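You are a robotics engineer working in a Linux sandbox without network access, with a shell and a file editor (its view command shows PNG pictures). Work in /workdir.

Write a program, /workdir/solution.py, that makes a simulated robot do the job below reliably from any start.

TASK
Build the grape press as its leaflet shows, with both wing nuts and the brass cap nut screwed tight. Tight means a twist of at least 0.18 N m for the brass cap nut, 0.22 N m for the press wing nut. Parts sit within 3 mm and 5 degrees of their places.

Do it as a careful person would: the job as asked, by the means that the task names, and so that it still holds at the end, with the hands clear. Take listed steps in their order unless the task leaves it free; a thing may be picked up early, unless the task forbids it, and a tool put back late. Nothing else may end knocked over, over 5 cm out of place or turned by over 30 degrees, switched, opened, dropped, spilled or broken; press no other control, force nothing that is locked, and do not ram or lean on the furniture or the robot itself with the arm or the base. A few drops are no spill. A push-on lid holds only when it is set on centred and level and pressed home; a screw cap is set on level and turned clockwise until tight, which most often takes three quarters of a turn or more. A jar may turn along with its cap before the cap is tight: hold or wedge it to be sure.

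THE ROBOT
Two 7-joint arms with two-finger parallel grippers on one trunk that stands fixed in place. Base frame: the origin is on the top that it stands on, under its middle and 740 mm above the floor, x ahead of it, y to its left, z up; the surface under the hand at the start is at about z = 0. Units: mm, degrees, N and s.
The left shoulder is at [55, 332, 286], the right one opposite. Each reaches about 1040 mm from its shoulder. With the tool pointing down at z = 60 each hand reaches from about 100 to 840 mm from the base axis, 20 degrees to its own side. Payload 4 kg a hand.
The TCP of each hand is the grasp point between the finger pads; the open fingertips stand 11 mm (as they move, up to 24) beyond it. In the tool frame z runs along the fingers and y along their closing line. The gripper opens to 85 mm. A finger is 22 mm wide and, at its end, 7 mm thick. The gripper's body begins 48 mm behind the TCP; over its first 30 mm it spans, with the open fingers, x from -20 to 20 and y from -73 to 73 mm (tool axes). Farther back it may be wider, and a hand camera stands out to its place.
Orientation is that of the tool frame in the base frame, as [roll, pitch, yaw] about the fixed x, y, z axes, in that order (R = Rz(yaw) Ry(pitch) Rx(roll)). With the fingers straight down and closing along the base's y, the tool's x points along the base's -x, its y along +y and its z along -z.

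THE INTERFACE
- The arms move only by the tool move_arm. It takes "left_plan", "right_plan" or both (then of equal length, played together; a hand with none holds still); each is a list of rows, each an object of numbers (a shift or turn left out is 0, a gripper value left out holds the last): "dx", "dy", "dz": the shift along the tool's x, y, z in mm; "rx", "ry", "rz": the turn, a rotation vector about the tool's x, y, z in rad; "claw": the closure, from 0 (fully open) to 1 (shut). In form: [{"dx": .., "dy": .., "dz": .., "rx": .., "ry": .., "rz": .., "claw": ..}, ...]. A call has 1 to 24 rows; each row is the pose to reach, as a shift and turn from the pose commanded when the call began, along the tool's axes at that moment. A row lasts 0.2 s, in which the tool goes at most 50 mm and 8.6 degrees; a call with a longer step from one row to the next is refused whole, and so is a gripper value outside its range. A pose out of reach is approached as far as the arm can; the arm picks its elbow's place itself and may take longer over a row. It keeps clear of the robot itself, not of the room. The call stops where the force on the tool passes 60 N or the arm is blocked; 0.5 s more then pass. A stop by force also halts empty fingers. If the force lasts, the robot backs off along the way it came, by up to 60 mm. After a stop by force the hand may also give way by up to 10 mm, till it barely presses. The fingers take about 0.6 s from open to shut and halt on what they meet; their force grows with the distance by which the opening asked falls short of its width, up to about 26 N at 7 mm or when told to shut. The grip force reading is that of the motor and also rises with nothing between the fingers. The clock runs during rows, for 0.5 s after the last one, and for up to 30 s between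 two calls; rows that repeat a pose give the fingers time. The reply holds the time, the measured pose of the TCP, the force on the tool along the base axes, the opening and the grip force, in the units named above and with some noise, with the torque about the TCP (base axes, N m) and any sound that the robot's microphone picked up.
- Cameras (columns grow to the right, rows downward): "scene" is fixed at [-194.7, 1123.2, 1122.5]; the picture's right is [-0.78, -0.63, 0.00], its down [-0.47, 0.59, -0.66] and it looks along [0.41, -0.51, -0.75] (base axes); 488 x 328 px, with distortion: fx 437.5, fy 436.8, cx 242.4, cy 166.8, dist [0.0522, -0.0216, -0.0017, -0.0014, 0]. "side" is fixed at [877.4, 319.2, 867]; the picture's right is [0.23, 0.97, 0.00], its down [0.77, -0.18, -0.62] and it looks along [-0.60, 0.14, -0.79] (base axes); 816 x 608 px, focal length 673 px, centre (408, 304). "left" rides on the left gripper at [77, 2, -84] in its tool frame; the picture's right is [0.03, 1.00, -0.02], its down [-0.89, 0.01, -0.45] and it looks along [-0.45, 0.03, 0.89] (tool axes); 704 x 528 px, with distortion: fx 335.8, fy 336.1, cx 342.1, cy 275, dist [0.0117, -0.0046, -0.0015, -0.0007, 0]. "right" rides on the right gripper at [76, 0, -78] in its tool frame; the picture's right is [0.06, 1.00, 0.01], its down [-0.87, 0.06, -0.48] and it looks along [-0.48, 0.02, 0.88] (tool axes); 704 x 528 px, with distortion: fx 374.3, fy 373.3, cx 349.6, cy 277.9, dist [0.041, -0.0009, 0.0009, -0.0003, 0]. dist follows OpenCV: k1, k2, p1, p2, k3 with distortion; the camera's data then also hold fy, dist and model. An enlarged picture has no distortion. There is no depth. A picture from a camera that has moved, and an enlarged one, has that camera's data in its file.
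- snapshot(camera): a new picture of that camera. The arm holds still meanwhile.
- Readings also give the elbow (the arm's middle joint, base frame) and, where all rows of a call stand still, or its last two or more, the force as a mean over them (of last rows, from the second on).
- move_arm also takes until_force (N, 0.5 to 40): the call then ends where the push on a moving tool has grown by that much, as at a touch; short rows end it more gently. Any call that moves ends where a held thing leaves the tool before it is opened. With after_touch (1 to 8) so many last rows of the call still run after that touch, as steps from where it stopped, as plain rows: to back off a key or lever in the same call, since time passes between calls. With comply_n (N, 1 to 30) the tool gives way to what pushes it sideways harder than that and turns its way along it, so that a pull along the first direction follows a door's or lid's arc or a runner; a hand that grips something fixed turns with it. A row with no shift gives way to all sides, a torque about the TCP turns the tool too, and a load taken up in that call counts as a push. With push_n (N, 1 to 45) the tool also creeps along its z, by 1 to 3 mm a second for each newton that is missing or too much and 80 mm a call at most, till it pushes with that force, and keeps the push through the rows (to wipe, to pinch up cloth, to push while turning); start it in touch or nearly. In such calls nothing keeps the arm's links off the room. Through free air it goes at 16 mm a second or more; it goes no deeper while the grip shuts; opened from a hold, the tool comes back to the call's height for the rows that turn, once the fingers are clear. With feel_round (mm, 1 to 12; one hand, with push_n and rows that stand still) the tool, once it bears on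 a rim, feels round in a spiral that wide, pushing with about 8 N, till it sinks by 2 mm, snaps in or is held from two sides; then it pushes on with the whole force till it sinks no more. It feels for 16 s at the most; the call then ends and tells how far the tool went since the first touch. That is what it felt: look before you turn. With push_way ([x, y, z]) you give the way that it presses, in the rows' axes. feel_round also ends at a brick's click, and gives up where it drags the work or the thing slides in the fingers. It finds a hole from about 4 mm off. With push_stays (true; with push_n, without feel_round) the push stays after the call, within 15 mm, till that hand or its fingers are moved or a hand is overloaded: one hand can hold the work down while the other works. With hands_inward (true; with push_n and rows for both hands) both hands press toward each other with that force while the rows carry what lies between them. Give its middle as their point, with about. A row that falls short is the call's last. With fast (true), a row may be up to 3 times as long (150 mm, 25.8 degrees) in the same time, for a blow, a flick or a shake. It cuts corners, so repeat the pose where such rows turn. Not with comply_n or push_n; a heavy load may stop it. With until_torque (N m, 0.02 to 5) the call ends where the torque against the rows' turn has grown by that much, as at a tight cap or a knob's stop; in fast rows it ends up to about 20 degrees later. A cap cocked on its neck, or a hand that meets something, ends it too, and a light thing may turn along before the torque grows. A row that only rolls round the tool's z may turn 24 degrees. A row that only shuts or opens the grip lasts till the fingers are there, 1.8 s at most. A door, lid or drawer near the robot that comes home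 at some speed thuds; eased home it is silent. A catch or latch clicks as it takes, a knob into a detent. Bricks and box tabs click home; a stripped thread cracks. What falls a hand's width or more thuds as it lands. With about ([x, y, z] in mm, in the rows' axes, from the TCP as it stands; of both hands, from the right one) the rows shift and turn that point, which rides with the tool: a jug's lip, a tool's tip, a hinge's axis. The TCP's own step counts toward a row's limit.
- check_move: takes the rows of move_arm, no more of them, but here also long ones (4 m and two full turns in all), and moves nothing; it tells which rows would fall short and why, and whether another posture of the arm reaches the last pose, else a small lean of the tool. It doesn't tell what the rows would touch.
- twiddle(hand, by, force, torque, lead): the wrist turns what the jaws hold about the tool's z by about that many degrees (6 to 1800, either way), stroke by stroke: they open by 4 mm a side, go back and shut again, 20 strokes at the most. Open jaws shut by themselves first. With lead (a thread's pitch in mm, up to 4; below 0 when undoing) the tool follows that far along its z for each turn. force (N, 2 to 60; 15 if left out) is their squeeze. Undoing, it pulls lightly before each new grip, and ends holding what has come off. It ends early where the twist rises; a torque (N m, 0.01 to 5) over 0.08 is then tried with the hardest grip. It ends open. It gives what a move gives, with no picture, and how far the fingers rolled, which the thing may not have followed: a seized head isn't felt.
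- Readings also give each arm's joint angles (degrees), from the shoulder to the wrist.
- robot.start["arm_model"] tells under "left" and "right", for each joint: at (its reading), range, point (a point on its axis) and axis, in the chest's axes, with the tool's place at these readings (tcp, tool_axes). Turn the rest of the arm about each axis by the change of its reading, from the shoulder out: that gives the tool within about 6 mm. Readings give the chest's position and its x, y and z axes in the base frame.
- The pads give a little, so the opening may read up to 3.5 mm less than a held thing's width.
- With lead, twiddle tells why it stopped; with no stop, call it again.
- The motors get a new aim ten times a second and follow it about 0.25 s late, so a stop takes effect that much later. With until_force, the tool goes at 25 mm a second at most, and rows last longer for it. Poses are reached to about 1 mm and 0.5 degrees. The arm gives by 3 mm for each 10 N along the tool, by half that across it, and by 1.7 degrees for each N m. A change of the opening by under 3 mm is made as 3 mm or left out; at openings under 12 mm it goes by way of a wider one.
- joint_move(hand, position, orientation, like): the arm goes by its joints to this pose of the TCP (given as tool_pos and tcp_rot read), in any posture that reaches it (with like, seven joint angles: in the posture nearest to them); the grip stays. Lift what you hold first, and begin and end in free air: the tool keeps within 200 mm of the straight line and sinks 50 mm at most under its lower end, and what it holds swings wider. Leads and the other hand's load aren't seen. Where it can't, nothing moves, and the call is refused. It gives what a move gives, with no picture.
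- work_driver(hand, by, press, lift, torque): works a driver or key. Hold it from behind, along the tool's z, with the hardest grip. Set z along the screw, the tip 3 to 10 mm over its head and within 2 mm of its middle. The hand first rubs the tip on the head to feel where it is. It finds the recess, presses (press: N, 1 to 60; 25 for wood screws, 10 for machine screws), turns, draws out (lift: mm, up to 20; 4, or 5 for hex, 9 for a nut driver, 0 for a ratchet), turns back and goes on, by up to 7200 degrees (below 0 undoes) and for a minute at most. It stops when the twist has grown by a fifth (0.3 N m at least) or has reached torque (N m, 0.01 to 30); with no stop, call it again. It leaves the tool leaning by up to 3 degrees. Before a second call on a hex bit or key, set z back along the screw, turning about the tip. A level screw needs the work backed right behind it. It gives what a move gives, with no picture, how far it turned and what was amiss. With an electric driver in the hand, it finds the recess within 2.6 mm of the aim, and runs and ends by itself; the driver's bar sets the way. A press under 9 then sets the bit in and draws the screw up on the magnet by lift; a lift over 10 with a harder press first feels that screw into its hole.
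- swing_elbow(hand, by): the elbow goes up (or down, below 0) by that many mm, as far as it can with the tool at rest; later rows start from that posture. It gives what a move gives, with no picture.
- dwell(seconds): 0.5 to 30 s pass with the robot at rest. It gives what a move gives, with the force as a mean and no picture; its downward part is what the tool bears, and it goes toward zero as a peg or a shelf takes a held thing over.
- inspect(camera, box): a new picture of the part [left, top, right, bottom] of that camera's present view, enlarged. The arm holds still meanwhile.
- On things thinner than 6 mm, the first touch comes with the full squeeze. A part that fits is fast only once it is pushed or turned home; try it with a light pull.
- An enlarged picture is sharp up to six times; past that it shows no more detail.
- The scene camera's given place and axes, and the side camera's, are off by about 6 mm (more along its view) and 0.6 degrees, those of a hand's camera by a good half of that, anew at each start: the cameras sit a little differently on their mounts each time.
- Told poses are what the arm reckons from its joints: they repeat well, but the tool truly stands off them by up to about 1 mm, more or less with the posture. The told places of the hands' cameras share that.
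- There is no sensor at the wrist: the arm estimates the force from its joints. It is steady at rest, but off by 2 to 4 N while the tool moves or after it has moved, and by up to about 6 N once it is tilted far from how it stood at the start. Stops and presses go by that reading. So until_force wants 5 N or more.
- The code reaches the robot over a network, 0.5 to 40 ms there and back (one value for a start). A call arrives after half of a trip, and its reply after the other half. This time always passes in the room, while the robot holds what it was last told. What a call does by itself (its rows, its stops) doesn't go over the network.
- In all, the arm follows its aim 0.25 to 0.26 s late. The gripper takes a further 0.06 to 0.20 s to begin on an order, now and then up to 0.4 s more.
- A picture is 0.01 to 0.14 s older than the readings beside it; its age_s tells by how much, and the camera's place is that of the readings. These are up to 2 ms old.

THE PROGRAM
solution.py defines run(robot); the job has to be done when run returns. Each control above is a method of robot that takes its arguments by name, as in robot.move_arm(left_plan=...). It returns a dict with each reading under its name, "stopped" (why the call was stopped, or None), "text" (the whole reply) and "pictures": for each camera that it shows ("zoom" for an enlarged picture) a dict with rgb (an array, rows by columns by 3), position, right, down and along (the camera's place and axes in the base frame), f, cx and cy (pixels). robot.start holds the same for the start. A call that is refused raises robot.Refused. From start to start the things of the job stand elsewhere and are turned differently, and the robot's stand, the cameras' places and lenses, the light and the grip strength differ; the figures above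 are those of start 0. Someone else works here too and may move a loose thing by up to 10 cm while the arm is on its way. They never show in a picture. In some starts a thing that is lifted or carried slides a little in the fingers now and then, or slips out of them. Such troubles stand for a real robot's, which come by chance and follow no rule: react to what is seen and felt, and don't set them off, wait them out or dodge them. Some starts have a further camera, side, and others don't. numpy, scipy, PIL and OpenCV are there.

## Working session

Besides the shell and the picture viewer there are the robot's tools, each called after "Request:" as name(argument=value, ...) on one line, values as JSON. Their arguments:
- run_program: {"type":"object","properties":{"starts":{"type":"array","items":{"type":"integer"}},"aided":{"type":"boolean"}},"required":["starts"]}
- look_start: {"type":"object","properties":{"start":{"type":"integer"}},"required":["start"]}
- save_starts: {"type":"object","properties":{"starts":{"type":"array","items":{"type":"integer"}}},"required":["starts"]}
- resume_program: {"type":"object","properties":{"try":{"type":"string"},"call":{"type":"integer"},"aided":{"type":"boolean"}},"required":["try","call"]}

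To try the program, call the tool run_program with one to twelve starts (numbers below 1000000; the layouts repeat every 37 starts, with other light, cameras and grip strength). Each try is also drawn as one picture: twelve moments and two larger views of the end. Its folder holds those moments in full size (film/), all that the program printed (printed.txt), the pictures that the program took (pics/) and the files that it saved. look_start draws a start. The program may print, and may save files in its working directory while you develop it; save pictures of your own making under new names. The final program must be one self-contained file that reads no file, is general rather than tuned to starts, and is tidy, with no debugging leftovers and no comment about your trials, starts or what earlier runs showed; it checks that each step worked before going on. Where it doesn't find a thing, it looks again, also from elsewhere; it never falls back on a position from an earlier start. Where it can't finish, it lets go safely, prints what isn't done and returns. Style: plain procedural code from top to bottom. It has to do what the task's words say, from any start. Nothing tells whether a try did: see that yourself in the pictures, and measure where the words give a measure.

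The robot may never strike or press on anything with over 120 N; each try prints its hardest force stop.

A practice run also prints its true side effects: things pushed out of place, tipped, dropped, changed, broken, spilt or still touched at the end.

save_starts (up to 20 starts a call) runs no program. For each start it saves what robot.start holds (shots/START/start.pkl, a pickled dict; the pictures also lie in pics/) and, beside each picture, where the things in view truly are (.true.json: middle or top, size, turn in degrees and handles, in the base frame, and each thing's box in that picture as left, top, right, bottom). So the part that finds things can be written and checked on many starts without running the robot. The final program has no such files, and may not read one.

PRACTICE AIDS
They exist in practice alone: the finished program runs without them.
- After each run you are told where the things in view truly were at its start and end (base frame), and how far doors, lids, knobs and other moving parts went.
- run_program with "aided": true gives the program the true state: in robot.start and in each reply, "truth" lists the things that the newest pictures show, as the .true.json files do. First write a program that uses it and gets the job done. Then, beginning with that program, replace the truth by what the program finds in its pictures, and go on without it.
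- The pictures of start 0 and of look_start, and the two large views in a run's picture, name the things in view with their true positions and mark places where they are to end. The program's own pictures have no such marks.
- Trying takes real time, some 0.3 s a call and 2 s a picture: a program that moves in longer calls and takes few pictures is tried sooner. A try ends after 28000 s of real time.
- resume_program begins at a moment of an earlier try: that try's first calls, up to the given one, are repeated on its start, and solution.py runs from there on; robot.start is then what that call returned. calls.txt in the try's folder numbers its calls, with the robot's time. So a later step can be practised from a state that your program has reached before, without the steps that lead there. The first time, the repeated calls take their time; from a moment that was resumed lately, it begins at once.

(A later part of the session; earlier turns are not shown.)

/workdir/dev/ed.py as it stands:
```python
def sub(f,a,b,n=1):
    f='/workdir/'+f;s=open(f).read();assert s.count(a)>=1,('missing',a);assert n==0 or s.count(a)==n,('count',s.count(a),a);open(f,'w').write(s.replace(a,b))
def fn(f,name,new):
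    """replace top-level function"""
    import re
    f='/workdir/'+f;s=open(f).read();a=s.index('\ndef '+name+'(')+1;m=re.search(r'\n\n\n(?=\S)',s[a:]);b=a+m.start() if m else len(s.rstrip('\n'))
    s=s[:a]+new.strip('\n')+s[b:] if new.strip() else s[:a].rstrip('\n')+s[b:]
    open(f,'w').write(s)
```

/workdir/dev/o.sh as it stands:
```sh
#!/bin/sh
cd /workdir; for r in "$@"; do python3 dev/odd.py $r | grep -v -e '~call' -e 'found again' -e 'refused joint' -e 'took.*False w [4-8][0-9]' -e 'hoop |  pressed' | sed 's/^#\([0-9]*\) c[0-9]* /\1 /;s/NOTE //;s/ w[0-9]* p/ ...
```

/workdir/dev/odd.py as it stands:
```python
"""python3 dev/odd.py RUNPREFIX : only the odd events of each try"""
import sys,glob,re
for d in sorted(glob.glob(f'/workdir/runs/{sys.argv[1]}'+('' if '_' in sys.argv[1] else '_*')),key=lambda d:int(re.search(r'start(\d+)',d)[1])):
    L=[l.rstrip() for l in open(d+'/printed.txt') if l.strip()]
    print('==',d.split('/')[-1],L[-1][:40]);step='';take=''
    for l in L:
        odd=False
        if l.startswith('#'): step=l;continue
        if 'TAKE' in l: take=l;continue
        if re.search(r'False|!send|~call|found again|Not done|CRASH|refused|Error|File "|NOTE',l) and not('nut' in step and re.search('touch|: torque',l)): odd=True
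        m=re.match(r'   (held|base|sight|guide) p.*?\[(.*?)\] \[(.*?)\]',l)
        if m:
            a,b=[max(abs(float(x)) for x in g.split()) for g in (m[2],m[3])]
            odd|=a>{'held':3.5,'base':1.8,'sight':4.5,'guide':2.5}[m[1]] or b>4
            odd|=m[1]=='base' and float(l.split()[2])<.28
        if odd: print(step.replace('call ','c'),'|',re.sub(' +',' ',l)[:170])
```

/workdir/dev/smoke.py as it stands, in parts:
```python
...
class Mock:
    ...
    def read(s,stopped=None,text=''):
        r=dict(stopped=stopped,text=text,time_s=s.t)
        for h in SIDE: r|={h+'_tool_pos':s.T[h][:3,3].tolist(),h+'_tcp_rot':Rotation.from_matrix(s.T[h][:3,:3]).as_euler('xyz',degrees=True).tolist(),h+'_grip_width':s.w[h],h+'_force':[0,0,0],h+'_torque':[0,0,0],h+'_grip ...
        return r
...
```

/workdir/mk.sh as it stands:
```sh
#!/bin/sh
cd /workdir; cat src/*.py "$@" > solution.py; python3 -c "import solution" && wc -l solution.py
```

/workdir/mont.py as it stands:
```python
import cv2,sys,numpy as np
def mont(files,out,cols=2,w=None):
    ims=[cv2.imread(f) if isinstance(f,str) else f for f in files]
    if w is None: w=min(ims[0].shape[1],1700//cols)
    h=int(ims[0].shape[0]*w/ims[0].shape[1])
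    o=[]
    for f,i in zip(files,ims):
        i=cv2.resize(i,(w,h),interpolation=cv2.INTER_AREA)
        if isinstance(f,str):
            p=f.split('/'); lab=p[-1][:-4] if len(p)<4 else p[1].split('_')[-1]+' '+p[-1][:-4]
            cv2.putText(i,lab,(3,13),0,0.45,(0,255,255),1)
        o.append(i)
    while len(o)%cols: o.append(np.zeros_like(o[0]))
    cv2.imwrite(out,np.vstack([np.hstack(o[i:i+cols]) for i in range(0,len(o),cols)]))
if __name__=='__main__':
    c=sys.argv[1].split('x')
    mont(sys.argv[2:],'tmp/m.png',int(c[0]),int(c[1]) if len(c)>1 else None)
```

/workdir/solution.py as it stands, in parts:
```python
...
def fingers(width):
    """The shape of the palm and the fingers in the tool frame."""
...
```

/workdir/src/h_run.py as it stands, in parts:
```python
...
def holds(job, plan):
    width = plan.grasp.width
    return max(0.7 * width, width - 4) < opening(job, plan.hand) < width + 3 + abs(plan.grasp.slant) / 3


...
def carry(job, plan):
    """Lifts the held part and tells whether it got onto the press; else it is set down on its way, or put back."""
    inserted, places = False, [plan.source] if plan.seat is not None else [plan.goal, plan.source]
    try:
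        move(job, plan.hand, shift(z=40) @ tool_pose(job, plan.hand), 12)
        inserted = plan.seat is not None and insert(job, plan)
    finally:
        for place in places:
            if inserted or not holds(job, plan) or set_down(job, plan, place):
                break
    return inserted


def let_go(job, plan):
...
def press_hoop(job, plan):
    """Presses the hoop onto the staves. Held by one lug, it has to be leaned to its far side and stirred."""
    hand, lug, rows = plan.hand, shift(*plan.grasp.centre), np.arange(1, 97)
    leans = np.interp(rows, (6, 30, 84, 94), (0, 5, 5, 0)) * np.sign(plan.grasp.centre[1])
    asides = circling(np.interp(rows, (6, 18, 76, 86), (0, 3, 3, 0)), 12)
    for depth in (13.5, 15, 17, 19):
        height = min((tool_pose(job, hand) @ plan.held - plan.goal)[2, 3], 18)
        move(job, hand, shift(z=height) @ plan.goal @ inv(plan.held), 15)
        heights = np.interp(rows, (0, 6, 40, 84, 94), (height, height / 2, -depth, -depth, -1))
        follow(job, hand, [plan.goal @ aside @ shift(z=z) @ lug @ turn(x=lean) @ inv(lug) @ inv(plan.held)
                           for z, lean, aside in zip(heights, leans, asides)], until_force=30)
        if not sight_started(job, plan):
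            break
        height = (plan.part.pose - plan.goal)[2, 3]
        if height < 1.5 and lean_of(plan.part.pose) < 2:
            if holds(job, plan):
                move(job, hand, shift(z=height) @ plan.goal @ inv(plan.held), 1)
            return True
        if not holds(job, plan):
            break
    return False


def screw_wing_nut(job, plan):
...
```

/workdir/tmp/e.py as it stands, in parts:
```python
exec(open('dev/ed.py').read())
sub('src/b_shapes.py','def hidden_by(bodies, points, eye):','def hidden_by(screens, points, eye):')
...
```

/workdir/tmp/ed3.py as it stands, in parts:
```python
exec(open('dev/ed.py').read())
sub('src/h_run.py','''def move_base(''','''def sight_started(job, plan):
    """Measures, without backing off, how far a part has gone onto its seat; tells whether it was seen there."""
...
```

```bash
cd /workdir; cp -r src tmp/src_076; grep -H "Not done\|CRASH" runs/076_*/printed.txt | cut -c1-100; grep -c "tight True" runs/076_*/printed.txt | cut -d: -f2 | tr '\n' ' '; echo; W=125 dev/o.sh 076 | grep -v " tw t" | head -70
```

```text
3 3 3 3 3 3 3 3 3 3 3 3 
== 076_start191 [t1602 p177] END
== 076_start192 [t1653 p184] END
10 stave | sight p94 True 0.58 sh 0.97 [-0.7 -2.1 0.2] [-5.3 0.8 -1.8]
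11 hoop | held p104 0.62 sh 0.67 [ 0. 0.7 -3.9] [ 0.7 0. -0.1] w -0.1
15 wing nut | base p127 0.69 sh 0.81 [-0.1 2. 0.1] [-0. -0. -0.]
18 cap nut | guide p171 0.45 sh 1.00 [2.6 0.6 2.7] [0. 0.1 0. ]
18 cap nut | guide p173 0.48 sh 1.00 [2.7 0.7 2.4] [0. 0. 0.]
18 cap nut | right 4 row 4: the held thing left the tool (345.2 132.4 57.8 y59.7 l0.3)
18 cap nut | sight p176 True 0.81 sh 1.00 [-8. 6.5 -0.2] [0. 0. 0.]
== 076_start193 [t2015 p212] END
12 crossbar | right 7 row 4: the held thing left the tool (291.0 302.0 250.8 y-15.8 l0.5)
12 crossbar | right 4 row 2 (row 2: joint 4 at its end (1 is at the shoulder); short by 13.0 mm and 0.0 degrees) (290.9 301.3
14 washer | left 8 row 8: the held thing left the tool (268.5 -252.7 360.3 y50.4 l0.2)
14 washer | [t806 p125] search [ 269. -253.] p122 0.01 [ 282 -289 -4] L0
14 washer | [t889 p132] search [ 269. -253.] p125 0.68 [ 235 -213 -4] L0 p129 0.71 [ 236 -213 -3] L0
16 wing nut | left 9 row 5: the held thing left the tool (127.9 -241.2 202.6 y63.3 l15.1)
16 wing nut | [t1176 p161] search [ 129. -239.] p158 0.01 [ 91 -242 1] L0
16 wing nut | [t1298 p168] search [ 128. -240.] p161 0.43 [ 30 -192 2] L0 p165 0.71 [ 29 -193 0] L0
18 cap nut | took t1529.5 False w 14.3 0.0 [-0.4, -2.3, -0.5]
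18 cap nut | sight p194 False 0.03 sh 1.00 [5.5 7.1 0. ] [ 0. 0. -0.]
18 cap nut | [t1555 p198] search [ 468. -263.] p195 0.01 [ 471 -262 -2] L0
18 cap nut | [t1638 p205] search [ 468. -263.] p198 0.61 [ 455 -188 -2] L0 p202 0.70 [ 455 -187 -3] L0
== 076_start194 [t1844 p196] END
16 wing nut | base p162 0.55 sh 0.78 [-0.8 -2.6 0.2] [-0. 0. 0.]
== 076_start195 [t1848 p192] END
11 hoop | took t620.6 False w 14.2 0.1 [-0.6, -1.1, -0.2]
11 hoop | sight p98 False 0.01 sh 1.00 [-0.4 -0.9 -0. ] [-0. -0. -9.]
11 hoop | [t670 p102] search [ 388. -355.] p99 0.01 [ 391 -354 4] L0
11 hoop | [t744 p109] search [ 388. -355.] p102 0.74 [ 346 -267 3] L0 p106 0.79 [ 346 -267 4] L0
16 wing nut | [t1144 p155] DRAG cost 77 tilt 20 [ 140. -282. 2.] [ 189. -291. 2.]
16 wing nut | [t1194 p158] search [ 140. -282.] p155 0.67 [ 190 -290 2] L0
== 076_start196 [t1575 p182] END
14 washer | right 8 until_force row 7: touch (391.7 230.1 206.2 y-57.0 l0.2)
14 washer | base p119 0.43 sh 0.28 [-2.4 0.4 -0.7] [0. 0. 0.5]
14 washer | held p121 0.57 sh 0.83 [-0.1 -0.1 -0.4] [ 0.1 -4.5 -0. ] w -2.0
15 wing nut | held p130 0.72 sh 0.91 [-0. 0.1 0.3] [ 0. -0.5 -11.1] w -0.7
== 076_start197 [t1598 p178] END
11 hoop | left 24 until_force row 23: touch (365.0 334.8 142.3 y63.1 l2.5)
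17 handle | left 10 until_force row 10: touch (412.9 308.8 210.9 y63.4 l0.5)
17 handle | left 10 until_force row 10: touch (412.8 309.3 211.5 y63.2 l0.8)
18 cap nut | guide p168 0.37 sh 1.00 [-3.1 0.6 1.7] [0. 0.1 0. ]
18 cap nut | guide p170 0.42 sh 1.00 [-2.7 0.6 2.4] [-0. -0.1 -0. ]
== 076_start198 [t1645 p186] END
17 handle | [t1209 p167] DRAG cost 67 tilt 10 [525. 419. 7.] [559. 325. 7.]
17 handle | [t1258 p170] search [525. 419.] p167 0.55 [559 326 8] L0
18 cap nut | guide p176 0.44 sh 1.00 [0.7 2.6 2.7] [-0. 0. 2.]
18 cap nut | guide p178 0.32 sh 1.00 [1.3 3.3 1.2] [ 0.2 0. -0. ]
== 076_start199 [t1492 p180] END
== 076_start200 [t1724 p187] END
2 stave | held p45 0.64 sh 1.00 [-0.2 1.1 -9.1] [ 1.8 0.1 -0.1] w 0.2
13 washer | left 4 row 4: the held thing left the tool (146.1 27.2 61.0 y-30.2 l9.8)
13 washer | sight p110 True 0.83 sh 1.00 [9.1 1.7 0.1] [0. 0. 0.]
13 washer | left 8 row 3: the held thing left the tool (158.8 26.8 157.4 y-89.5 l9.1)
15 wing nut | held p130 0.69 sh 0.94 [-0.4 -0.2 -0.3] [-0.1 0.3 -5.1] w -0.3
16 wing nut | sight p149 True 0.80 sh 1.00 [-0.8 0.5 -0.1] [ 0. -0. 6.9]
== 076_start201 [t1869 p198] END
0 strainer | took t211.5 False w 14.1 0.1 [-1.0, 1.5, -1.3]
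0 strainer | sight p36 False 0.03 sh 1.00 [-9.4 11.3 -0.1] [-0. -0. 0.]
0 strainer | [t250 p40] search [123. 25.] p37 0.01 [123 26 -5] L0
0 strainer | [t355 p47] search [123. 25.] p40 0.65 [125 -52 -3] L0 p44 0.73 [125 -52 -5] L0
15 wing nut | held p142 0.70 sh 0.95 [-0.2 -0.4 0.3] [-0.2 0.6 5.2] w -0.5
== 076_start202 [t1702 p187] END
11 hoop | left 4 row 4: the held thing left the tool (398.8 -282.5 70.6 y-3.0 l0.4)
```

```bash
cd /workdir; ./mk.sh && cp solution.py tmp/final_c.py && python3 tmp/lint.py; awk 'length>120' solution.py; grep -n "print(\|open(\|import " solution.py; cat runs/076_start193/calls.txt | cut -d' ' -f4- | cut -c1-90 | sort | uniq -c | sort -rn | head -8
```

```text
1818 solution.py
unused globals ['run']
add_to_map unused {'layers'} undefined set() shadows set()
grasps unused {'pose'} undefined set() shadows set()
6:import contextlib
7:import functools
8:import itertools
9:from types import SimpleNamespace as Record
11:import cv2
12:import numpy as np
13:from numpy.linalg import inv, norm
14:from scipy import fft
15:from scipy.optimize import least_squares
16:from scipy.spatial import ConvexHull, KDTree
17:from scipy.spatial.transform import Rotation
1815:        print(f"Not done, as {reason}. Still to be fitted:", ", ".join(loose) or "all parts")
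    655 move_arm
    212 inspect
     18 twiddle
      8 joint_move
```

```bash
cd /workdir && python3 - <<'E'
exec(open('dev/ed.py').read())
sub('src/h_run.py','''                break
    return inserted
''','''                break
    if not holds(job, plan):
        print(f"The {plan.part.name} slipped out of the fingers.")
    return inserted
''')
import random
random.seed(5);print([37*random.randrange(30,27000)+k for k in range(18,30)])
E
./mk.sh && cp solution.py tmp/final_c.py && cp -r src tmp/src_077 && python3 tmp/lint.py | head -1; grep -n -A16 "^def carry" solution.py
```

```text
[756335, 310819, 900452, 435807, 965204, 838221, 898162, 791640, 643752, 36287, 565647, 941901]
1820 solution.py
unused globals ['run']
1629:def carry(job, plan):
1630-    """Lifts the held part and tells whether it got onto the press; else it is set down on its way, or put back."""
1631-    inserted, places = False, [plan.source] if plan.seat is not None else [plan.goal, plan.source]
1632-    try:
1633-        move(job, plan.hand, shift(z=40) @ tool_pose(job, plan.hand), 12)
1634-        inserted = plan.seat is not None and insert(job, plan)
1635-    finally:
1636-        for place in places:
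1637-            if inserted or not holds(job, plan) or set_down(job, plan, place):
1638-                break
1639-    if not holds(job, plan):
1640-        print(f"The {plan.part.name} slipped out of the fingers.")
1641-    return inserted
1642-
1643-
1644-def let_go(job, plan):
1645-    """Opens the fingers, backs off and notes the part's pose; tells whether it stands at its goal or its source."""
```

Request:
run_program(starts=[756335,310819,900452,435807,965204,838221,898162,791640,643752,36287,565647,941901])

```text
start 756335: the program ran to its end; ended at 1587 s after 793 calls; force stops 0; side effects: none; picture: runs/077_start756335/film.png
truly, at the start (base frame, mm): grape press base middle [231.0, -60.0, 94.0], turned 172.0 degrees; strainer disc middle [288.0, -215.0, 10.0], turned -106.0 degrees; oak stave middle [100.0, 192.0, 57.0], turned 108.0 degrees; oak stave middle [139.0, 205.0, 57.0], turned 108.0 degrees; oak stave middle [179.0, 217.0, 57.0], turned 108.0 degrees; oak stave middle [218.0, 230.0, 57.0], turned 108.0 degrees; oak stave middle [275.0, 246.0, 57.0], turned 106.0 degrees; oak stave middle [120.0, 130.0, 57.0], turned 108.0 degrees; oak stave middle [159.0, 143.0, 57.0], turned -72.0 degrees; oak stave middle [198.0, 155.0, 57.0], turned 111.0 degrees; oak stave middle [238.0, 168.0, 57.0], turned 105.0 degrees; oak stave middle [277.0, 180.0, 57.0], turned -71.0 degrees; basket hoop middle [465.0, -314.0, 14.0], turned -125.0 degrees; press crossbar middle [258.0, 343.0, 48.0], turned 172.0 degrees; spindle handle middle [426.0, -36.0, 5.0], turned -112.0 degrees; thick washer middle [457.0, -123.0, 2.0], turned -31.0 degrees
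truly, at the end (base frame, mm): grape press base middle [231.0, -60.0, 94.0], turned 172.0 degrees; strainer disc middle [230.0, -70.0, 39.0], turned 176.0 degrees; oak stave middle [204.0, -122.0, 76.0], turned 155.0 degrees; oak stave middle [286.0, -78.0, 76.0], turned -98.0 degrees; oak stave middle [240.0, -127.0, 76.0], turned -170.0 degrees; oak stave middle [219.0, -14.0, 76.0], turned 10.0 degrees; oak stave middle [270.0, -110.0, 76.0], turned 47.0 degrees; oak stave middle [173.0, -63.0, 76.0], turned 82.0 degrees; oak stave middle [279.0, -43.0, 76.0], turned 118.0 degrees; oak stave middle [188.0, -31.0, 76.0], turned -134.0 degrees; oak stave middle [254.0, -19.0, 76.0], turned -25.0 degrees; oak stave middle [179.0, -97.0, 76.0], turned -61.0 degrees; basket hoop middle [229.0, -71.0, 129.0], turned -8.0 degrees; press crossbar middle [230.0, -70.0, 160.0], turned 173.0 degrees; spindle handle middle [229.0, -70.0, 195.0], turned -7.0 degrees; thick washer middle [328.0, -84.0, 175.0], turned -9.0 degrees

start 310819: the program ran to its end; ended at 1724 s after 811 calls; force stops 0; side effects: none; picture: runs/077_start310819/film.png
truly, at the start (base frame, mm): grape press base middle [291.0, 84.0, 98.0], turned -102.0 degrees; strainer disc middle [366.0, -157.0, 10.0], turned -53.0 degrees; oak stave middle [646.0, 373.0, 59.0], turned -54.0 degrees; oak stave middle [611.0, 347.0, 59.0], turned -54.0 degrees; oak stave middle [576.0, 322.0, 59.0], turned -54.0 degrees; oak stave middle [541.0, 297.0, 59.0], turned -54.0 degrees; oak stave middle [505.0, 271.0, 59.0], turned -54.0 degrees; oak stave middle [607.0, 428.0, 59.0], turned -54.0 degrees; oak stave middle [571.0, 403.0, 59.0], turned -54.0 degrees; oak stave middle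 [536.0, 377.0, 59.0], turned -54.0 degrees; oak stave middle [501.0, 352.0, 59.0], turned -58.0 degrees; oak stave middle [465.0, 327.0, 59.0], turned -54.0 degrees; basket hoop middle [98.0, 144.0, 14.0], turned -79.0 degrees; press crossbar middle [267.0, 280.0, 50.0], turned 1.0 degrees; spindle handle middle [434.0, 90.0, 5.0], turned -109.0 degrees; thick washer middle [451.0, -253.0, 2.0], turned -97.0 degrees
truly, at the end (base frame, mm): grape press base middle [291.0, 84.0, 98.0], turned -102.0 degrees; strainer disc middle [302.0, 81.0, 41.0], turned 135.0 degrees; oak stave middle [277.0, 136.0, 80.0], turned -156.0 degrees; oak stave middle [289.0, 23.0, 80.0], turned -12.0 degrees; oak stave middle [314.0, 140.0, 80.0], turned -12.0 degrees; oak stave middle [249.0, 111.0, 80.0], turned 60.0 degrees; oak stave middle [257.0, 41.0, 80.0], turned -48.0 degrees; oak stave middle [361.0, 88.0, 80.0], turned -84.0 degrees; oak stave middle [242.0, 75.0, 80.0], turned -84.0 degrees; oak stave middle [326.0, 26.0, 80.0], turned 24.0 degrees; oak stave middle [346.0, 122.0, 80.0], turned 132.0 degrees; oak stave middle [353.0, 51.0, 80.0], turned 60.0 degrees; basket hoop middle [302.0, 82.0, 135.0], turned -102.0 degrees; press crossbar middle [301.0, 82.0, 169.0], turned 78.0 degrees; spindle handle middle [301.0, 81.0, 205.0], turned 78.0 degrees; thick washer middle [280.0, -22.0, 184.0], turned -68.0 degrees

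start 900452: the program ran to its end; ended at 1720 s after 824 calls; force stops 0; side effects: none; picture: runs/077_start900452/film.png
truly, at the start (base frame, mm): grape press base middle [347.0, 117.0, 82.0], turned -85.0 degrees; strainer disc middle [238.0, -86.0, 2.0], turned 173.0 degrees; oak stave middle [310.0, 348.0, 47.0], turned 108.0 degrees; oak stave middle [348.0, 361.0, 47.0], turned 108.0 degrees; oak stave middle [385.0, 373.0, 47.0], turned 108.0 degrees; oak stave middle [423.0, 385.0, 47.0], turned -72.0 degrees; oak stave middle [460.0, 397.0, 47.0], turned 108.0 degrees; oak stave middle [329.0, 289.0, 47.0], turned 108.0 degrees; oak stave middle [367.0, 302.0, 47.0], turned 108.0 degrees; oak stave middle [404.0, 314.0, 47.0], turned 105.0 degrees; oak stave middle [442.0, 326.0, 47.0], turned 108.0 degrees; oak stave middle [479.0, 338.0, 47.0], turned 108.0 degrees; basket hoop middle [431.0, -136.0, 6.0], turned -76.0 degrees; press crossbar middle [531.0, 239.0, 38.0], turned -117.0 degrees; spindle handle middle [495.0, 30.0, -3.0], turned 89.0 degrees; thick washer middle [72.0, 89.0, -5.0], turned 137.0 degrees
truly, at the end (base frame, mm): grape press base middle [347.0, 117.0, 82.0], turned -84.0 degrees; strainer disc middle [357.0, 117.0, 30.0], turned -158.0 degrees; oak stave middle [321.0, 158.0, 66.0], turned 42.0 degrees; oak stave middle [393.0, 77.0, 66.0], turned -138.0 degrees; oak stave middle [304.0, 129.0, 66.0], turned 78.0 degrees; oak stave middle [407.0, 139.0, 66.0], turned 114.0 degrees; oak stave middle [352.0, 172.0, 66.0], turned 6.0 degrees; oak stave middle [363.0, 63.0, 66.0], turned -174.0 degrees; oak stave middle [330.0, 71.0, 66.0], turned 150.0 degrees; oak stave middle [385.0,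 164.0, 66.0], turned -30.0 degrees; oak stave middle [411.0, 106.0, 66.0], turned 78.0 degrees; oak stave middle [307.0, 96.0, 66.0], turned 114.0 degrees; basket hoop middle [358.0, 117.0, 116.0], turned -84.0 degrees; press crossbar middle [357.0, 118.0, 146.0], turned 95.0 degrees; spindle handle middle [356.0, 118.0, 180.0], turned -85.0 degrees; thick washer middle [367.0, 23.0, 160.0], turned 36.0 degrees
The hoop slipped out of the fingers.
The crossbar slipped out of the fingers.

start 435807: the program ran to its end; ended at 1718 s after 813 calls; force stops 0; side effects: none; picture: runs/077_start435807/film.png
truly, at the start (base frame, mm): grape press base middle [221.0, -53.0, 90.0], turned -86.0 degrees; strainer disc middle [329.0, -237.0, 4.0], turned 107.0 degrees; oak stave middle [180.0, 208.0, 53.0], turned 105.0 degrees; oak stave middle [222.0, 217.0, 53.0], turned -75.0 degrees; oak stave middle [263.0, 225.0, 53.0], turned 102.0 degrees; oak stave middle [304.0, 234.0, 53.0], turned 102.0 degrees; oak stave middle [346.0, 242.0, 53.0], turned 102.0 degrees; oak stave middle [194.0, 143.0, 53.0], turned 102.0 degrees; oak stave middle [235.0, 152.0, 53.0], turned 102.0 degrees; oak stave middle [276.0, 160.0, 53.0], turned 102.0 degrees; oak stave middle [318.0, 169.0, 53.0], turned 102.0 degrees; oak stave middle [359.0, 177.0, 53.0], turned 102.0 degrees; basket hoop middle [532.0, -241.0, 9.0], turned -68.0 degrees; press crossbar middle [459.0, 130.0, 43.0], turned -78.0 degrees; spindle handle middle [568.0, -58.0, -1.0], turned -75.0 degrees; thick washer middle [417.0, -392.0, -4.0], turned 52.0 degrees
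truly, at the end (base frame, mm): grape press base middle [221.0, -53.0, 90.0], turned -86.0 degrees; strainer disc middle [232.0, -53.0, 35.0], turned -48.0 degrees; oak stave middle [201.0, -102.0, 73.0], turned 147.0 degrees; oak stave middle [262.0, -4.0, 73.0], turned 148.0 degrees; oak stave middle [177.0, -75.0, 73.0], turned 112.0 degrees; oak stave middle [268.0, -97.0, 73.0], turned 40.0 degrees; oak stave middle [227.0, 5.0, 73.0], turned 4.0 degrees; oak stave middle [175.0, -39.0, 73.0], turned 76.0 degrees; oak stave middle [285.0, -31.0, 73.0], turned -68.0 degrees; oak stave middle [288.0, -67.0, 73.0], turned 76.0 degrees; oak stave middle [194.0, -8.0, 73.0], turned -140.0 degrees; oak stave middle [235.0, -111.0, 73.0], turned -176.0 degrees; basket hoop middle [232.0, -53.0, 127.0], turned 94.0 degrees; press crossbar middle [231.0, -54.0, 159.0], turned 94.0 degrees; spindle handle middle [231.0, -54.0, 194.0], turned 93.0 degrees; thick washer middle [238.0, -155.0, 173.0], turned -115.0 degrees

start 965204: the program ran to its end; ended at 1557 s after 747 calls; force stops 0; side effects: none; picture: runs/077_start965204/film.png
truly, at the start (base frame, mm): grape press base middle [284.0, -11.0, 91.0], turned -91.0 degrees; strainer disc middle [295.0, -253.0, 10.0], turned 141.0 degrees; oak stave middle [522.0, 334.0, 55.0], turned 35.0 degrees; oak stave middle [545.0, 302.0, 55.0], turned -146.0 degrees; oak stave middle [568.0, 269.0, 55.0], turned 35.0 degrees; oak stave middle [590.0, 237.0, 55.0], turned 35.0 degrees; oak stave middle [613.0, 204.0, 55.0], turned 35.0 degrees; oak stave middle [471.0, 299.0, 55.0], turned 35.0 degrees; oak stave middle [494.0, 266.0, 55.0], turned -148.0 degrees; oak stave middle [516.0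, 234.0, 55.0], turned 35.0 degrees; oak stave middle [539.0, 201.0, 55.0], turned 32.0 degrees; oak stave middle [561.0, 169.0, 55.0], turned 35.0 degrees; basket hoop middle [453.0, -216.0, 14.0], turned 180.0 degrees; press crossbar middle [314.0, 228.0, 46.0], turned -31.0 degrees; spindle handle middle [462.0, 36.0, 5.0], turned 96.0 degrees; thick washer middle [153.0, -181.0, 2.0], turned -89.0 degrees
truly, at the end (base frame, mm): grape press base middle [284.0, -11.0, 91.0], turned -91.0 degrees; strainer disc middle [295.0, -11.0, 38.0], turned -21.0 degrees; oak stave middle [243.0, 6.0, 74.0], turned -109.0 degrees; oak stave middle [346.0, -30.0, 74.0], turned -109.0 degrees; oak stave middle [263.0, 34.0, 74.0], turned -145.0 degrees; oak stave middle [328.0, 33.0, 74.0], turned 143.0 degrees; oak stave middle [347.0, 5.0, 74.0], turned -73.0 degrees; oak stave middle [261.0, -55.0, 74.0], turned -38.0 degrees; oak stave middle [242.0, -27.0, 74.0], turned 106.0 degrees; oak stave middle [325.0, -56.0, 74.0], turned 35.0 degrees; oak stave middle [293.0, -66.0, 74.0], turned -1.0 degrees; oak stave middle [295.0, 44.0, 74.0], turned 179.0 degrees; basket hoop middle [296.0, -11.0, 124.0], turned 89.0 degrees; press crossbar middle [294.0, -11.0, 155.0], turned 88.0 degrees; spindle handle middle [295.0, -11.0, 188.0], turned -91.0 degrees; thick washer middle [292.0, -107.0, 168.0], turned -151.0 degrees

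start 838221: the program ran to its end; ended at 1649 s after 771 calls; force stops 0; side effects: none; picture: runs/077_start838221/film.png
truly, at the start (base frame, mm): grape press base middle [369.0, -4.0, 99.0], turned -106.0 degrees; strainer disc middle [102.0, -186.0, 9.0], turned 19.0 degrees; oak stave middle [276.0, 298.0, 59.0], turned 65.0 degrees; oak stave middle [300.0, 289.0, 59.0], turned 65.0 degrees; oak stave middle [356.0, 261.0, 59.0], turned -115.0 degrees; oak stave middle [396.0, 243.0, 59.0], turned 65.0 degrees; oak stave middle [436.0, 224.0, 59.0], turned 65.0 degrees; oak stave middle [247.0, 236.0, 59.0], turned 65.0 degrees; oak stave middle [287.0, 217.0, 59.0], turned 65.0 degrees; oak stave middle [327.0, 199.0, 59.0], turned -118.0 degrees; oak stave middle [367.0, 180.0, 59.0], turned 65.0 degrees; oak stave middle [407.0, 162.0, 59.0], turned 65.0 degrees; basket hoop middle [448.0, -264.0, 14.0], turned -105.0 degrees; press crossbar middle [623.0, 184.0, 50.0], turned -33.0 degrees; spindle handle middle [517.0, -147.0, 4.0], turned -50.0 degrees; thick washer middle [229.0, -302.0, 1.0], turned 157.0 degrees
truly, at the end (base frame, mm): grape press base middle [369.0, -4.0, 99.0], turned -106.0 degrees; strainer disc middle [379.0, -8.0, 41.0], turned -176.0 degrees; oak stave middle [329.0, 26.0, 80.0], turned -124.0 degrees; oak stave middle [396.0, 51.0, 80.0], turned -16.0 degrees; oak stave middle [359.0, 49.0, 80.0], turned 20.0 degrees; oak stave middle [319.0, -9.0, 80.0], turned 92.0 degrees; oak stave middle [363.0, -66.0, 80.0], turned 164.0 degrees; oak stave middle [401.0, -64.0, 81.0], turned 20.0 degrees; oak stave middle [427.0, 30.0, 80.0], turned -52.0 degrees; oak stave middle [430.0, -41.0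, 80.0], turned -124.0 degrees; oak stave middle [440.0, -5.0, 80.0], turned -88.0 degrees; oak stave middle [332.0, -45.0, 80.0], turned 128.0 degrees; basket hoop middle [380.0, -7.0, 137.0], turned -106.0 degrees; press crossbar middle [379.0, -7.0, 170.0], turned 74.0 degrees; spindle handle middle [380.0, -7.0, 207.0], turned 74.0 degrees; thick washer middle [350.0, -111.0, 185.0], turned 47.0 degrees

start 898162: the program ran to its end; ended at 1483 s after 724 calls; force stops 0; side effects: none; picture: runs/077_start898162/film.png
truly, at the start (base frame, mm): grape press base middle [287.0, 20.0, 88.0], turned -164.0 degrees; strainer disc middle [307.0, -254.0, 8.0], turned -179.0 degrees; oak stave middle [475.0, 181.0, 53.0], turned 146.0 degrees; oak stave middle [497.0, 213.0, 53.0], turned 146.0 degrees; oak stave middle [519.0, 246.0, 53.0], turned 147.0 degrees; oak stave middle [540.0, 279.0, 53.0], turned 146.0 degrees; oak stave middle [562.0, 311.0, 53.0], turned 146.0 degrees; oak stave middle [526.0, 146.0, 53.0], turned 146.0 degrees; oak stave middle [548.0, 179.0, 53.0], turned 146.0 degrees; oak stave middle [570.0, 212.0, 53.0], turned 146.0 degrees; oak stave middle [592.0, 245.0, 53.0], turned 146.0 degrees; oak stave middle [613.0, 277.0, 53.0], turned 146.0 degrees; basket hoop middle [464.0, -228.0, 12.0], turned -88.0 degrees; press crossbar middle [247.0, 245.0, 44.0], turned -13.0 degrees; spindle handle middle [469.0, -7.0, 4.0], turned -84.0 degrees; thick washer middle [111.0, -252.0, 1.0], turned 66.0 degrees
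truly, at the end (base frame, mm): grape press base middle [287.0, 20.0, 88.0], turned -164.0 degrees; strainer disc middle [290.0, 10.0, 36.0], turned 127.0 degrees; oak stave middle [291.0, 64.0, 72.0], turned -2.0 degrees; oak stave middle [257.0, -33.0, 72.0], turned 142.0 degrees; oak stave middle [323.0, 53.0, 72.0], turned 142.0 degrees; oak stave middle [341.0, -8.0, 72.0], turned 70.0 degrees; oak stave middle [320.0, -35.0, 72.0], turned -146.0 degrees; oak stave middle [238.0, -5.0, 72.0], turned 106.0 degrees; oak stave middle [342.0, 25.0, 72.0], turned -74.0 degrees; oak stave middle [239.0, 28.0, 72.0], turned 70.0 degrees; oak stave middle [288.0, -44.0, 72.0], turned 179.0 degrees; oak stave middle [259.0, 55.0, 72.0], turned 34.0 degrees; basket hoop middle [290.0, 10.0, 122.0], turned -163.0 degrees; press crossbar middle [289.0, 10.0, 152.0], turned -164.0 degrees; spindle handle middle [289.0, 9.0, 185.0], turned -164.0 degrees; thick washer middle [199.0, -16.0, 165.0], turned -101.0 degrees

start 791640: the program ran to its end; ended at 1771 s after 826 calls; force stops 0; side effects: none; picture: runs/077_start791640/film.png
truly, at the start (base frame, mm): grape press base middle [368.0, -1.0, 92.0], turned -87.0 degrees; strainer disc middle [182.0, 57.0, 4.0], turned 126.0 degrees; oak stave middle [269.0, 299.0, 54.0], turned -112.0 degrees; oak stave middle [311.0, 286.0, 54.0], turned 72.0 degrees; oak stave middle [352.0, 272.0, 54.0], turned 72.0 degrees; oak stave middle [393.0, 258.0, 54.0], turned 72.0 degrees; oak stave middle [434.0, 245.0, 54.0], turned 72.0 degrees; oak stave middle [248.0, 235.0, 54.0], turned 72.0 degrees; oak stave middle [289.0, 221.0, 54.0], turned 72.0 degrees; oak stave middle [330.0, 207.0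, 54.0], turned 72.0 degrees; oak stave middle [371.0, 194.0, 54.0], turned 72.0 degrees; oak stave middle [413.0, 180.0, 54.0], turned 72.0 degrees; basket hoop middle [448.0, -251.0, 9.0], turned -83.0 degrees; press crossbar middle [606.0, 301.0, 44.0], turned -104.0 degrees; spindle handle middle [496.0, -105.0, -1.0], turned -149.0 degrees; thick washer middle [280.0, -217.0, -4.0], turned -17.0 degrees
truly, at the end (base frame, mm): grape press base middle [368.0, -1.0, 92.0], turned -87.0 degrees; strainer disc middle [380.0, -1.0, 35.0], turned 149.0 degrees; oak stave middle [382.0, -61.0, 74.0], turned -177.0 degrees; oak stave middle [346.0, -51.0, 74.0], turned 147.0 degrees; oak stave middle [323.0, -22.0, 74.0], turned 111.0 degrees; oak stave middle [321.0, 14.0, 74.0], turned -105.0 degrees; oak stave middle [376.0, 59.0, 74.0], turned -177.0 degrees; oak stave middle [411.0, 50.0, 74.0], turned -33.0 degrees; oak stave middle [417.0, -47.0, 74.0], turned 39.0 degrees; oak stave middle [437.0, -17.0, 74.0], turned 75.0 degrees; oak stave middle [435.0, 21.0, 74.0], turned -68.0 degrees; oak stave middle [341.0, 45.0, 74.0], turned -140.0 degrees; basket hoop middle [380.0, -1.0, 130.0], turned -86.0 degrees; press crossbar middle [379.0, 0.0, 163.0], turned 93.0 degrees; spindle handle middle [379.0, -1.0, 199.0], turned -87.0 degrees; thick washer middle [373.0, 104.0, 177.0], turned -70.0 degrees

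start 643752: the program ran to its end; ended at 1766 s after 829 calls; force stops 0; side effects: none; picture: runs/077_start643752/film.png
truly, at the start (base frame, mm): grape press base middle [184.0, 550.0, 88.0], turned -4.0 degrees; strainer disc middle [-15.0, 514.0, 7.0], turned 114.0 degrees; oak stave middle [-12.0, 756.0, 53.0], turned 122.0 degrees; oak stave middle [22.0, 778.0, 53.0], turned 122.0 degrees; oak stave middle [55.0, 799.0, 53.0], turned 122.0 degrees; oak stave middle [89.0, 820.0, 53.0], turned 122.0 degrees; oak stave middle [123.0, 841.0, 53.0], turned 122.0 degrees; oak stave middle [22.0, 704.0, 53.0], turned 122.0 degrees; oak stave middle [55.0, 725.0, 53.0], turned 122.0 degrees; oak stave middle [89.0, 746.0, 53.0], turned 122.0 degrees; oak stave middle [122.0, 767.0, 53.0], turned 122.0 degrees; oak stave middle [156.0, 789.0, 53.0], turned 125.0 degrees; basket hoop middle [418.0, 380.0, 12.0], turned 3.0 degrees; press crossbar middle [439.0, 867.0, 44.0], turned 149.0 degrees; spindle handle middle [416.0, 514.0, 3.0], turned 65.0 degrees; thick washer middle [270.0, 384.0, 0.0], turned -27.0 degrees
truly, at the end (base frame, mm): grape press base middle [184.0, 550.0, 88.0], turned -4.0 degrees; strainer disc middle [185.0, 561.0, 36.0], turned 81.0 degrees; oak stave middle [205.0, 612.0, 72.0], turned 158.0 degrees; oak stave middle [143.0, 595.0, 72.0], turned 50.0 degrees; oak stave middle [139.0, 531.0, 72.0], turned -57.0 degrees; oak stave middle [198.0, 507.0, 72.0], turned -166.0 degrees; oak stave middle [239.0, 557.0, 72.0], turned -94.0 degrees; oak stave middle [227.0, 525.0, 72.0], turned 51.0 degrees; oak stave middle [172.0, 614.0, 72.0], turned -166.0 degrees; oak stave middle [165.0, 510.0,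 72.0], turned 158.0 degrees; oak stave middle [231.0, 589.0, 72.0], turned 122.0 degrees; oak stave middle [130.0, 564.0, 72.0], turned 87.0 degrees; basket hoop middle [186.0, 561.0, 122.0], turned -3.0 degrees; press crossbar middle [184.0, 560.0, 152.0], turned 176.0 degrees; spindle handle middle [184.0, 560.0, 186.0], turned -4.0 degrees; thick washer middle [281.0, 554.0, 166.0], turned 120.0 degrees

start 36287: the program ran to its end; ended at 1576 s after 758 calls; force stops 0; side effects: none; picture: runs/077_start36287/film.png
truly, at the start (base frame, mm): grape press base middle [306.0, -44.0, 96.0], turned 21.0 degrees; strainer disc middle [273.0, -367.0, 9.0], turned -162.0 degrees; oak stave middle [99.0, 191.0, 58.0], turned 89.0 degrees; oak stave middle [141.0, 190.0, 58.0], turned 89.0 degrees; oak stave middle [184.0, 190.0, 58.0], turned -89.0 degrees; oak stave middle [226.0, 189.0, 58.0], turned 89.0 degrees; oak stave middle [269.0, 188.0, 58.0], turned 89.0 degrees; oak stave middle [97.0, 125.0, 58.0], turned 89.0 degrees; oak stave middle [140.0, 124.0, 58.0], turned 89.0 degrees; oak stave middle [182.0, 123.0, 58.0], turned 89.0 degrees; oak stave middle [225.0, 122.0, 58.0], turned 85.0 degrees; oak stave middle [267.0, 121.0, 58.0], turned 89.0 degrees; basket hoop middle [420.0, -259.0, 14.0], turned 61.0 degrees; press crossbar middle [493.0, 176.0, 48.0], turned -74.0 degrees; spindle handle middle [445.0, -34.0, 4.0], turned -96.0 degrees; thick washer middle [441.0, -359.0, 1.0], turned -4.0 degrees
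truly, at the end (base frame, mm): grape press base middle [306.0, -44.0, 96.0], turned 21.0 degrees; strainer disc middle [303.0, -34.0, 39.0], turned -90.0 degrees; oak stave middle [335.0, 15.0, 78.0], turned -34.0 degrees; oak stave middle [248.0, -54.0, 78.0], turned -71.0 degrees; oak stave middle [359.0, -50.0, 78.0], turned 74.0 degrees; oak stave middle [266.0, 12.0, 78.0], turned 39.0 degrees; oak stave middle [246.0, -19.0, 78.0], turned 75.0 degrees; oak stave middle [339.0, -80.0, 78.0], turned 38.0 degrees; oak stave middle [357.0, -14.0, 78.0], turned 110.0 degrees; oak stave middle [270.0, -83.0, 78.0], turned -33.0 degrees; oak stave middle [306.0, -93.0, 78.0], turned 2.0 degrees; oak stave middle [300.0, 25.0, 78.0], turned -177.0 degrees; basket hoop middle [303.0, -34.0, 132.0], turned 20.0 degrees; press crossbar middle [303.0, -35.0, 164.0], turned 20.0 degrees; spindle handle middle [303.0, -35.0, 200.0], turned -159.0 degrees; thick washer middle [399.0, 2.0, 179.0], turned 128.0 degrees

start 565647: the program ran to its end; ended at 1911 s after 891 calls; force stops 0; side effects: none; picture: runs/077_start565647/film.png
truly, at the start (base frame, mm): grape press base middle [332.0, 252.0, 89.0], turned -122.0 degrees; strainer disc middle [237.0, 55.0, 6.0], turned -102.0 degrees; oak stave middle [217.0, 512.0, 53.0], turned 90.0 degrees; oak stave middle [258.0, 512.0, 53.0], turned 90.0 degrees; oak stave middle [298.0, 512.0, 53.0], turned -88.0 degrees; oak stave middle [339.0, 513.0, 53.0], turned 90.0 degrees; oak stave middle [380.0, 513.0, 53.0], turned 90.0 degrees; oak stave middle [217.0, 448.0, 53.0], turned 90.0 degrees; oak stave middle [240.0, 447.0, 53.0], turned 92.0 degrees; oak stave middle [278.0, 465.0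, 53.0], turned 101.0 degrees; oak stave middle [340.0, 448.0, 53.0], turned 90.0 degrees; oak stave middle [381.0, 449.0, 53.0], turned 90.0 degrees; basket hoop middle [453.0, 10.0, 10.0], turned -98.0 degrees; press crossbar middle [575.0, 443.0, 43.0], turned -113.0 degrees; spindle handle middle [546.0, 214.0, 1.0], turned 10.0 degrees; thick washer middle [282.0, -106.0, -2.0], turned 176.0 degrees
truly, at the end (base frame, mm): grape press base middle [331.0, 252.0, 89.0], turned -122.0 degrees; strainer disc middle [340.0, 247.0, 35.0], turned 65.0 degrees; oak stave middle [285.0, 261.0, 72.0], turned 76.0 degrees; oak stave middle [376.0, 203.0, 72.0], turned 40.0 degrees; oak stave middle [336.0, 303.0, 72.0], turned 4.0 degrees; oak stave middle [395.0, 233.0, 72.0], turned -105.0 degrees; oak stave middle [310.0, 199.0, 72.0], turned 148.0 degrees; oak stave middle [370.0, 295.0, 72.0], turned -32.0 degrees; oak stave middle [304.0, 290.0, 72.0], turned -140.0 degrees; oak stave middle [393.0, 268.0, 72.0], turned -68.0 degrees; oak stave middle [343.0, 190.0, 72.0], turned -176.0 degrees; basket hoop middle [341.0, 247.0, 124.0], turned -122.0 degrees; press crossbar middle [341.0, 247.0, 155.0], turned -122.0 degrees; spindle handle middle [341.0, 248.0, 190.0], turned 58.0 degrees; thick washer middle [393.0, 331.0, 169.0], turned 31.0 degrees; thick washer middle [287.0, 163.0, 169.0], turned 49.0 degrees
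The stave slipped out of the fingers.
The washer slipped out of the fingers.
The wing nut slipped out of the fingers.

start 941901: the program ran to its end; ended at 1646 s after 796 calls; force stops 0; side effects: none; picture: runs/077_start941901/film.png
truly, at the start (base frame, mm): grape press base middle [279.0, 340.0, 93.0], turned -86.0 degrees; strainer disc middle [219.0, 98.0, 4.0], turned -70.0 degrees; oak stave middle [625.0, 527.0, 54.0], turned -84.0 degrees; oak stave middle [582.0, 522.0, 54.0], turned -84.0 degrees; oak stave middle [538.0, 517.0, 54.0], turned -84.0 degrees; oak stave middle [495.0, 513.0, 54.0], turned -84.0 degrees; oak stave middle [451.0, 508.0, 54.0], turned -84.0 degrees; oak stave middle [618.0, 595.0, 54.0], turned -84.0 degrees; oak stave middle [574.0, 590.0, 54.0], turned -84.0 degrees; oak stave middle [531.0, 585.0, 54.0], turned -84.0 degrees; oak stave middle [487.0, 581.0, 54.0], turned -84.0 degrees; oak stave middle [444.0, 576.0, 54.0], turned -84.0 degrees; basket hoop middle [442.0, 26.0, 9.0], turned -78.0 degrees; press crossbar middle [191.0, 530.0, 44.0], turned 160.0 degrees; spindle handle middle [466.0, 168.0, -1.0], turned 125.0 degrees; thick washer middle [110.0, 24.0, -4.0], turned -174.0 degrees
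truly, at the end (base frame, mm): grape press base middle [280.0, 340.0, 93.0], turned -86.0 degrees; strainer disc middle [291.0, 341.0, 36.0], turned -163.0 degrees; oak stave middle [295.0, 281.0, 75.0], turned 4.0 degrees; oak stave middle [322.0, 392.0, 75.0], turned -31.0 degrees; oak stave middle [346.0, 364.0, 75.0], turned -68.0 degrees; oak stave middle [329.0, 295.0, 75.0], turned 40.0 degrees; oak stave middle [286.0, 401.0, 75.0], turned -176.0 degrees; oak stave middle [232.0, 356.0, 75.0], turned -104.0 degrees; oak stave middle [235.0, 319.0, 75.0], turned -68.0 degrees; oak stave middle [349.0, 327.0, 75.0], turned 76.0 degrees; oak stave middle [259.0, 290.0, 75.0], turned 148.0 degrees; oak stave middle [252.0, 387.0, 75.0], turned -140.0 degrees; basket hoop middle [291.0, 340.0, 131.0], turned 94.0 degrees; press crossbar middle [291.0, 340.0, 164.0], turned 94.0 degrees; spindle handle middle [291.0, 341.0, 201.0], turned -86.0 degrees; thick washer middle [282.0, 447.0, 179.0], turned 169.0 degrees
The handle slipped out of the fingers.
```

```bash
cd /workdir && cmp solution.py tmp/final_c.py && echo same && wc -l solution.py && ls -d runs/077_* && python3 mont.py 4x420 $(for d in runs/077_*; do ls $d/pics/*zoom*.png | sort -V | tail -1; done) && ls -la tmp/m.png
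```

```text
same
1820 solution.py
runs/077_start310819
runs/077_start36287
runs/077_start435807
runs/077_start565647
runs/077_start643752
runs/077_start756335
runs/077_start791640
runs/077_start838221
runs/077_start898162
runs/077_start900452
runs/077_start941901
runs/077_start965204
-rw-r--r-- 1 agent agent 2081119 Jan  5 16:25 tmp/m.png
```

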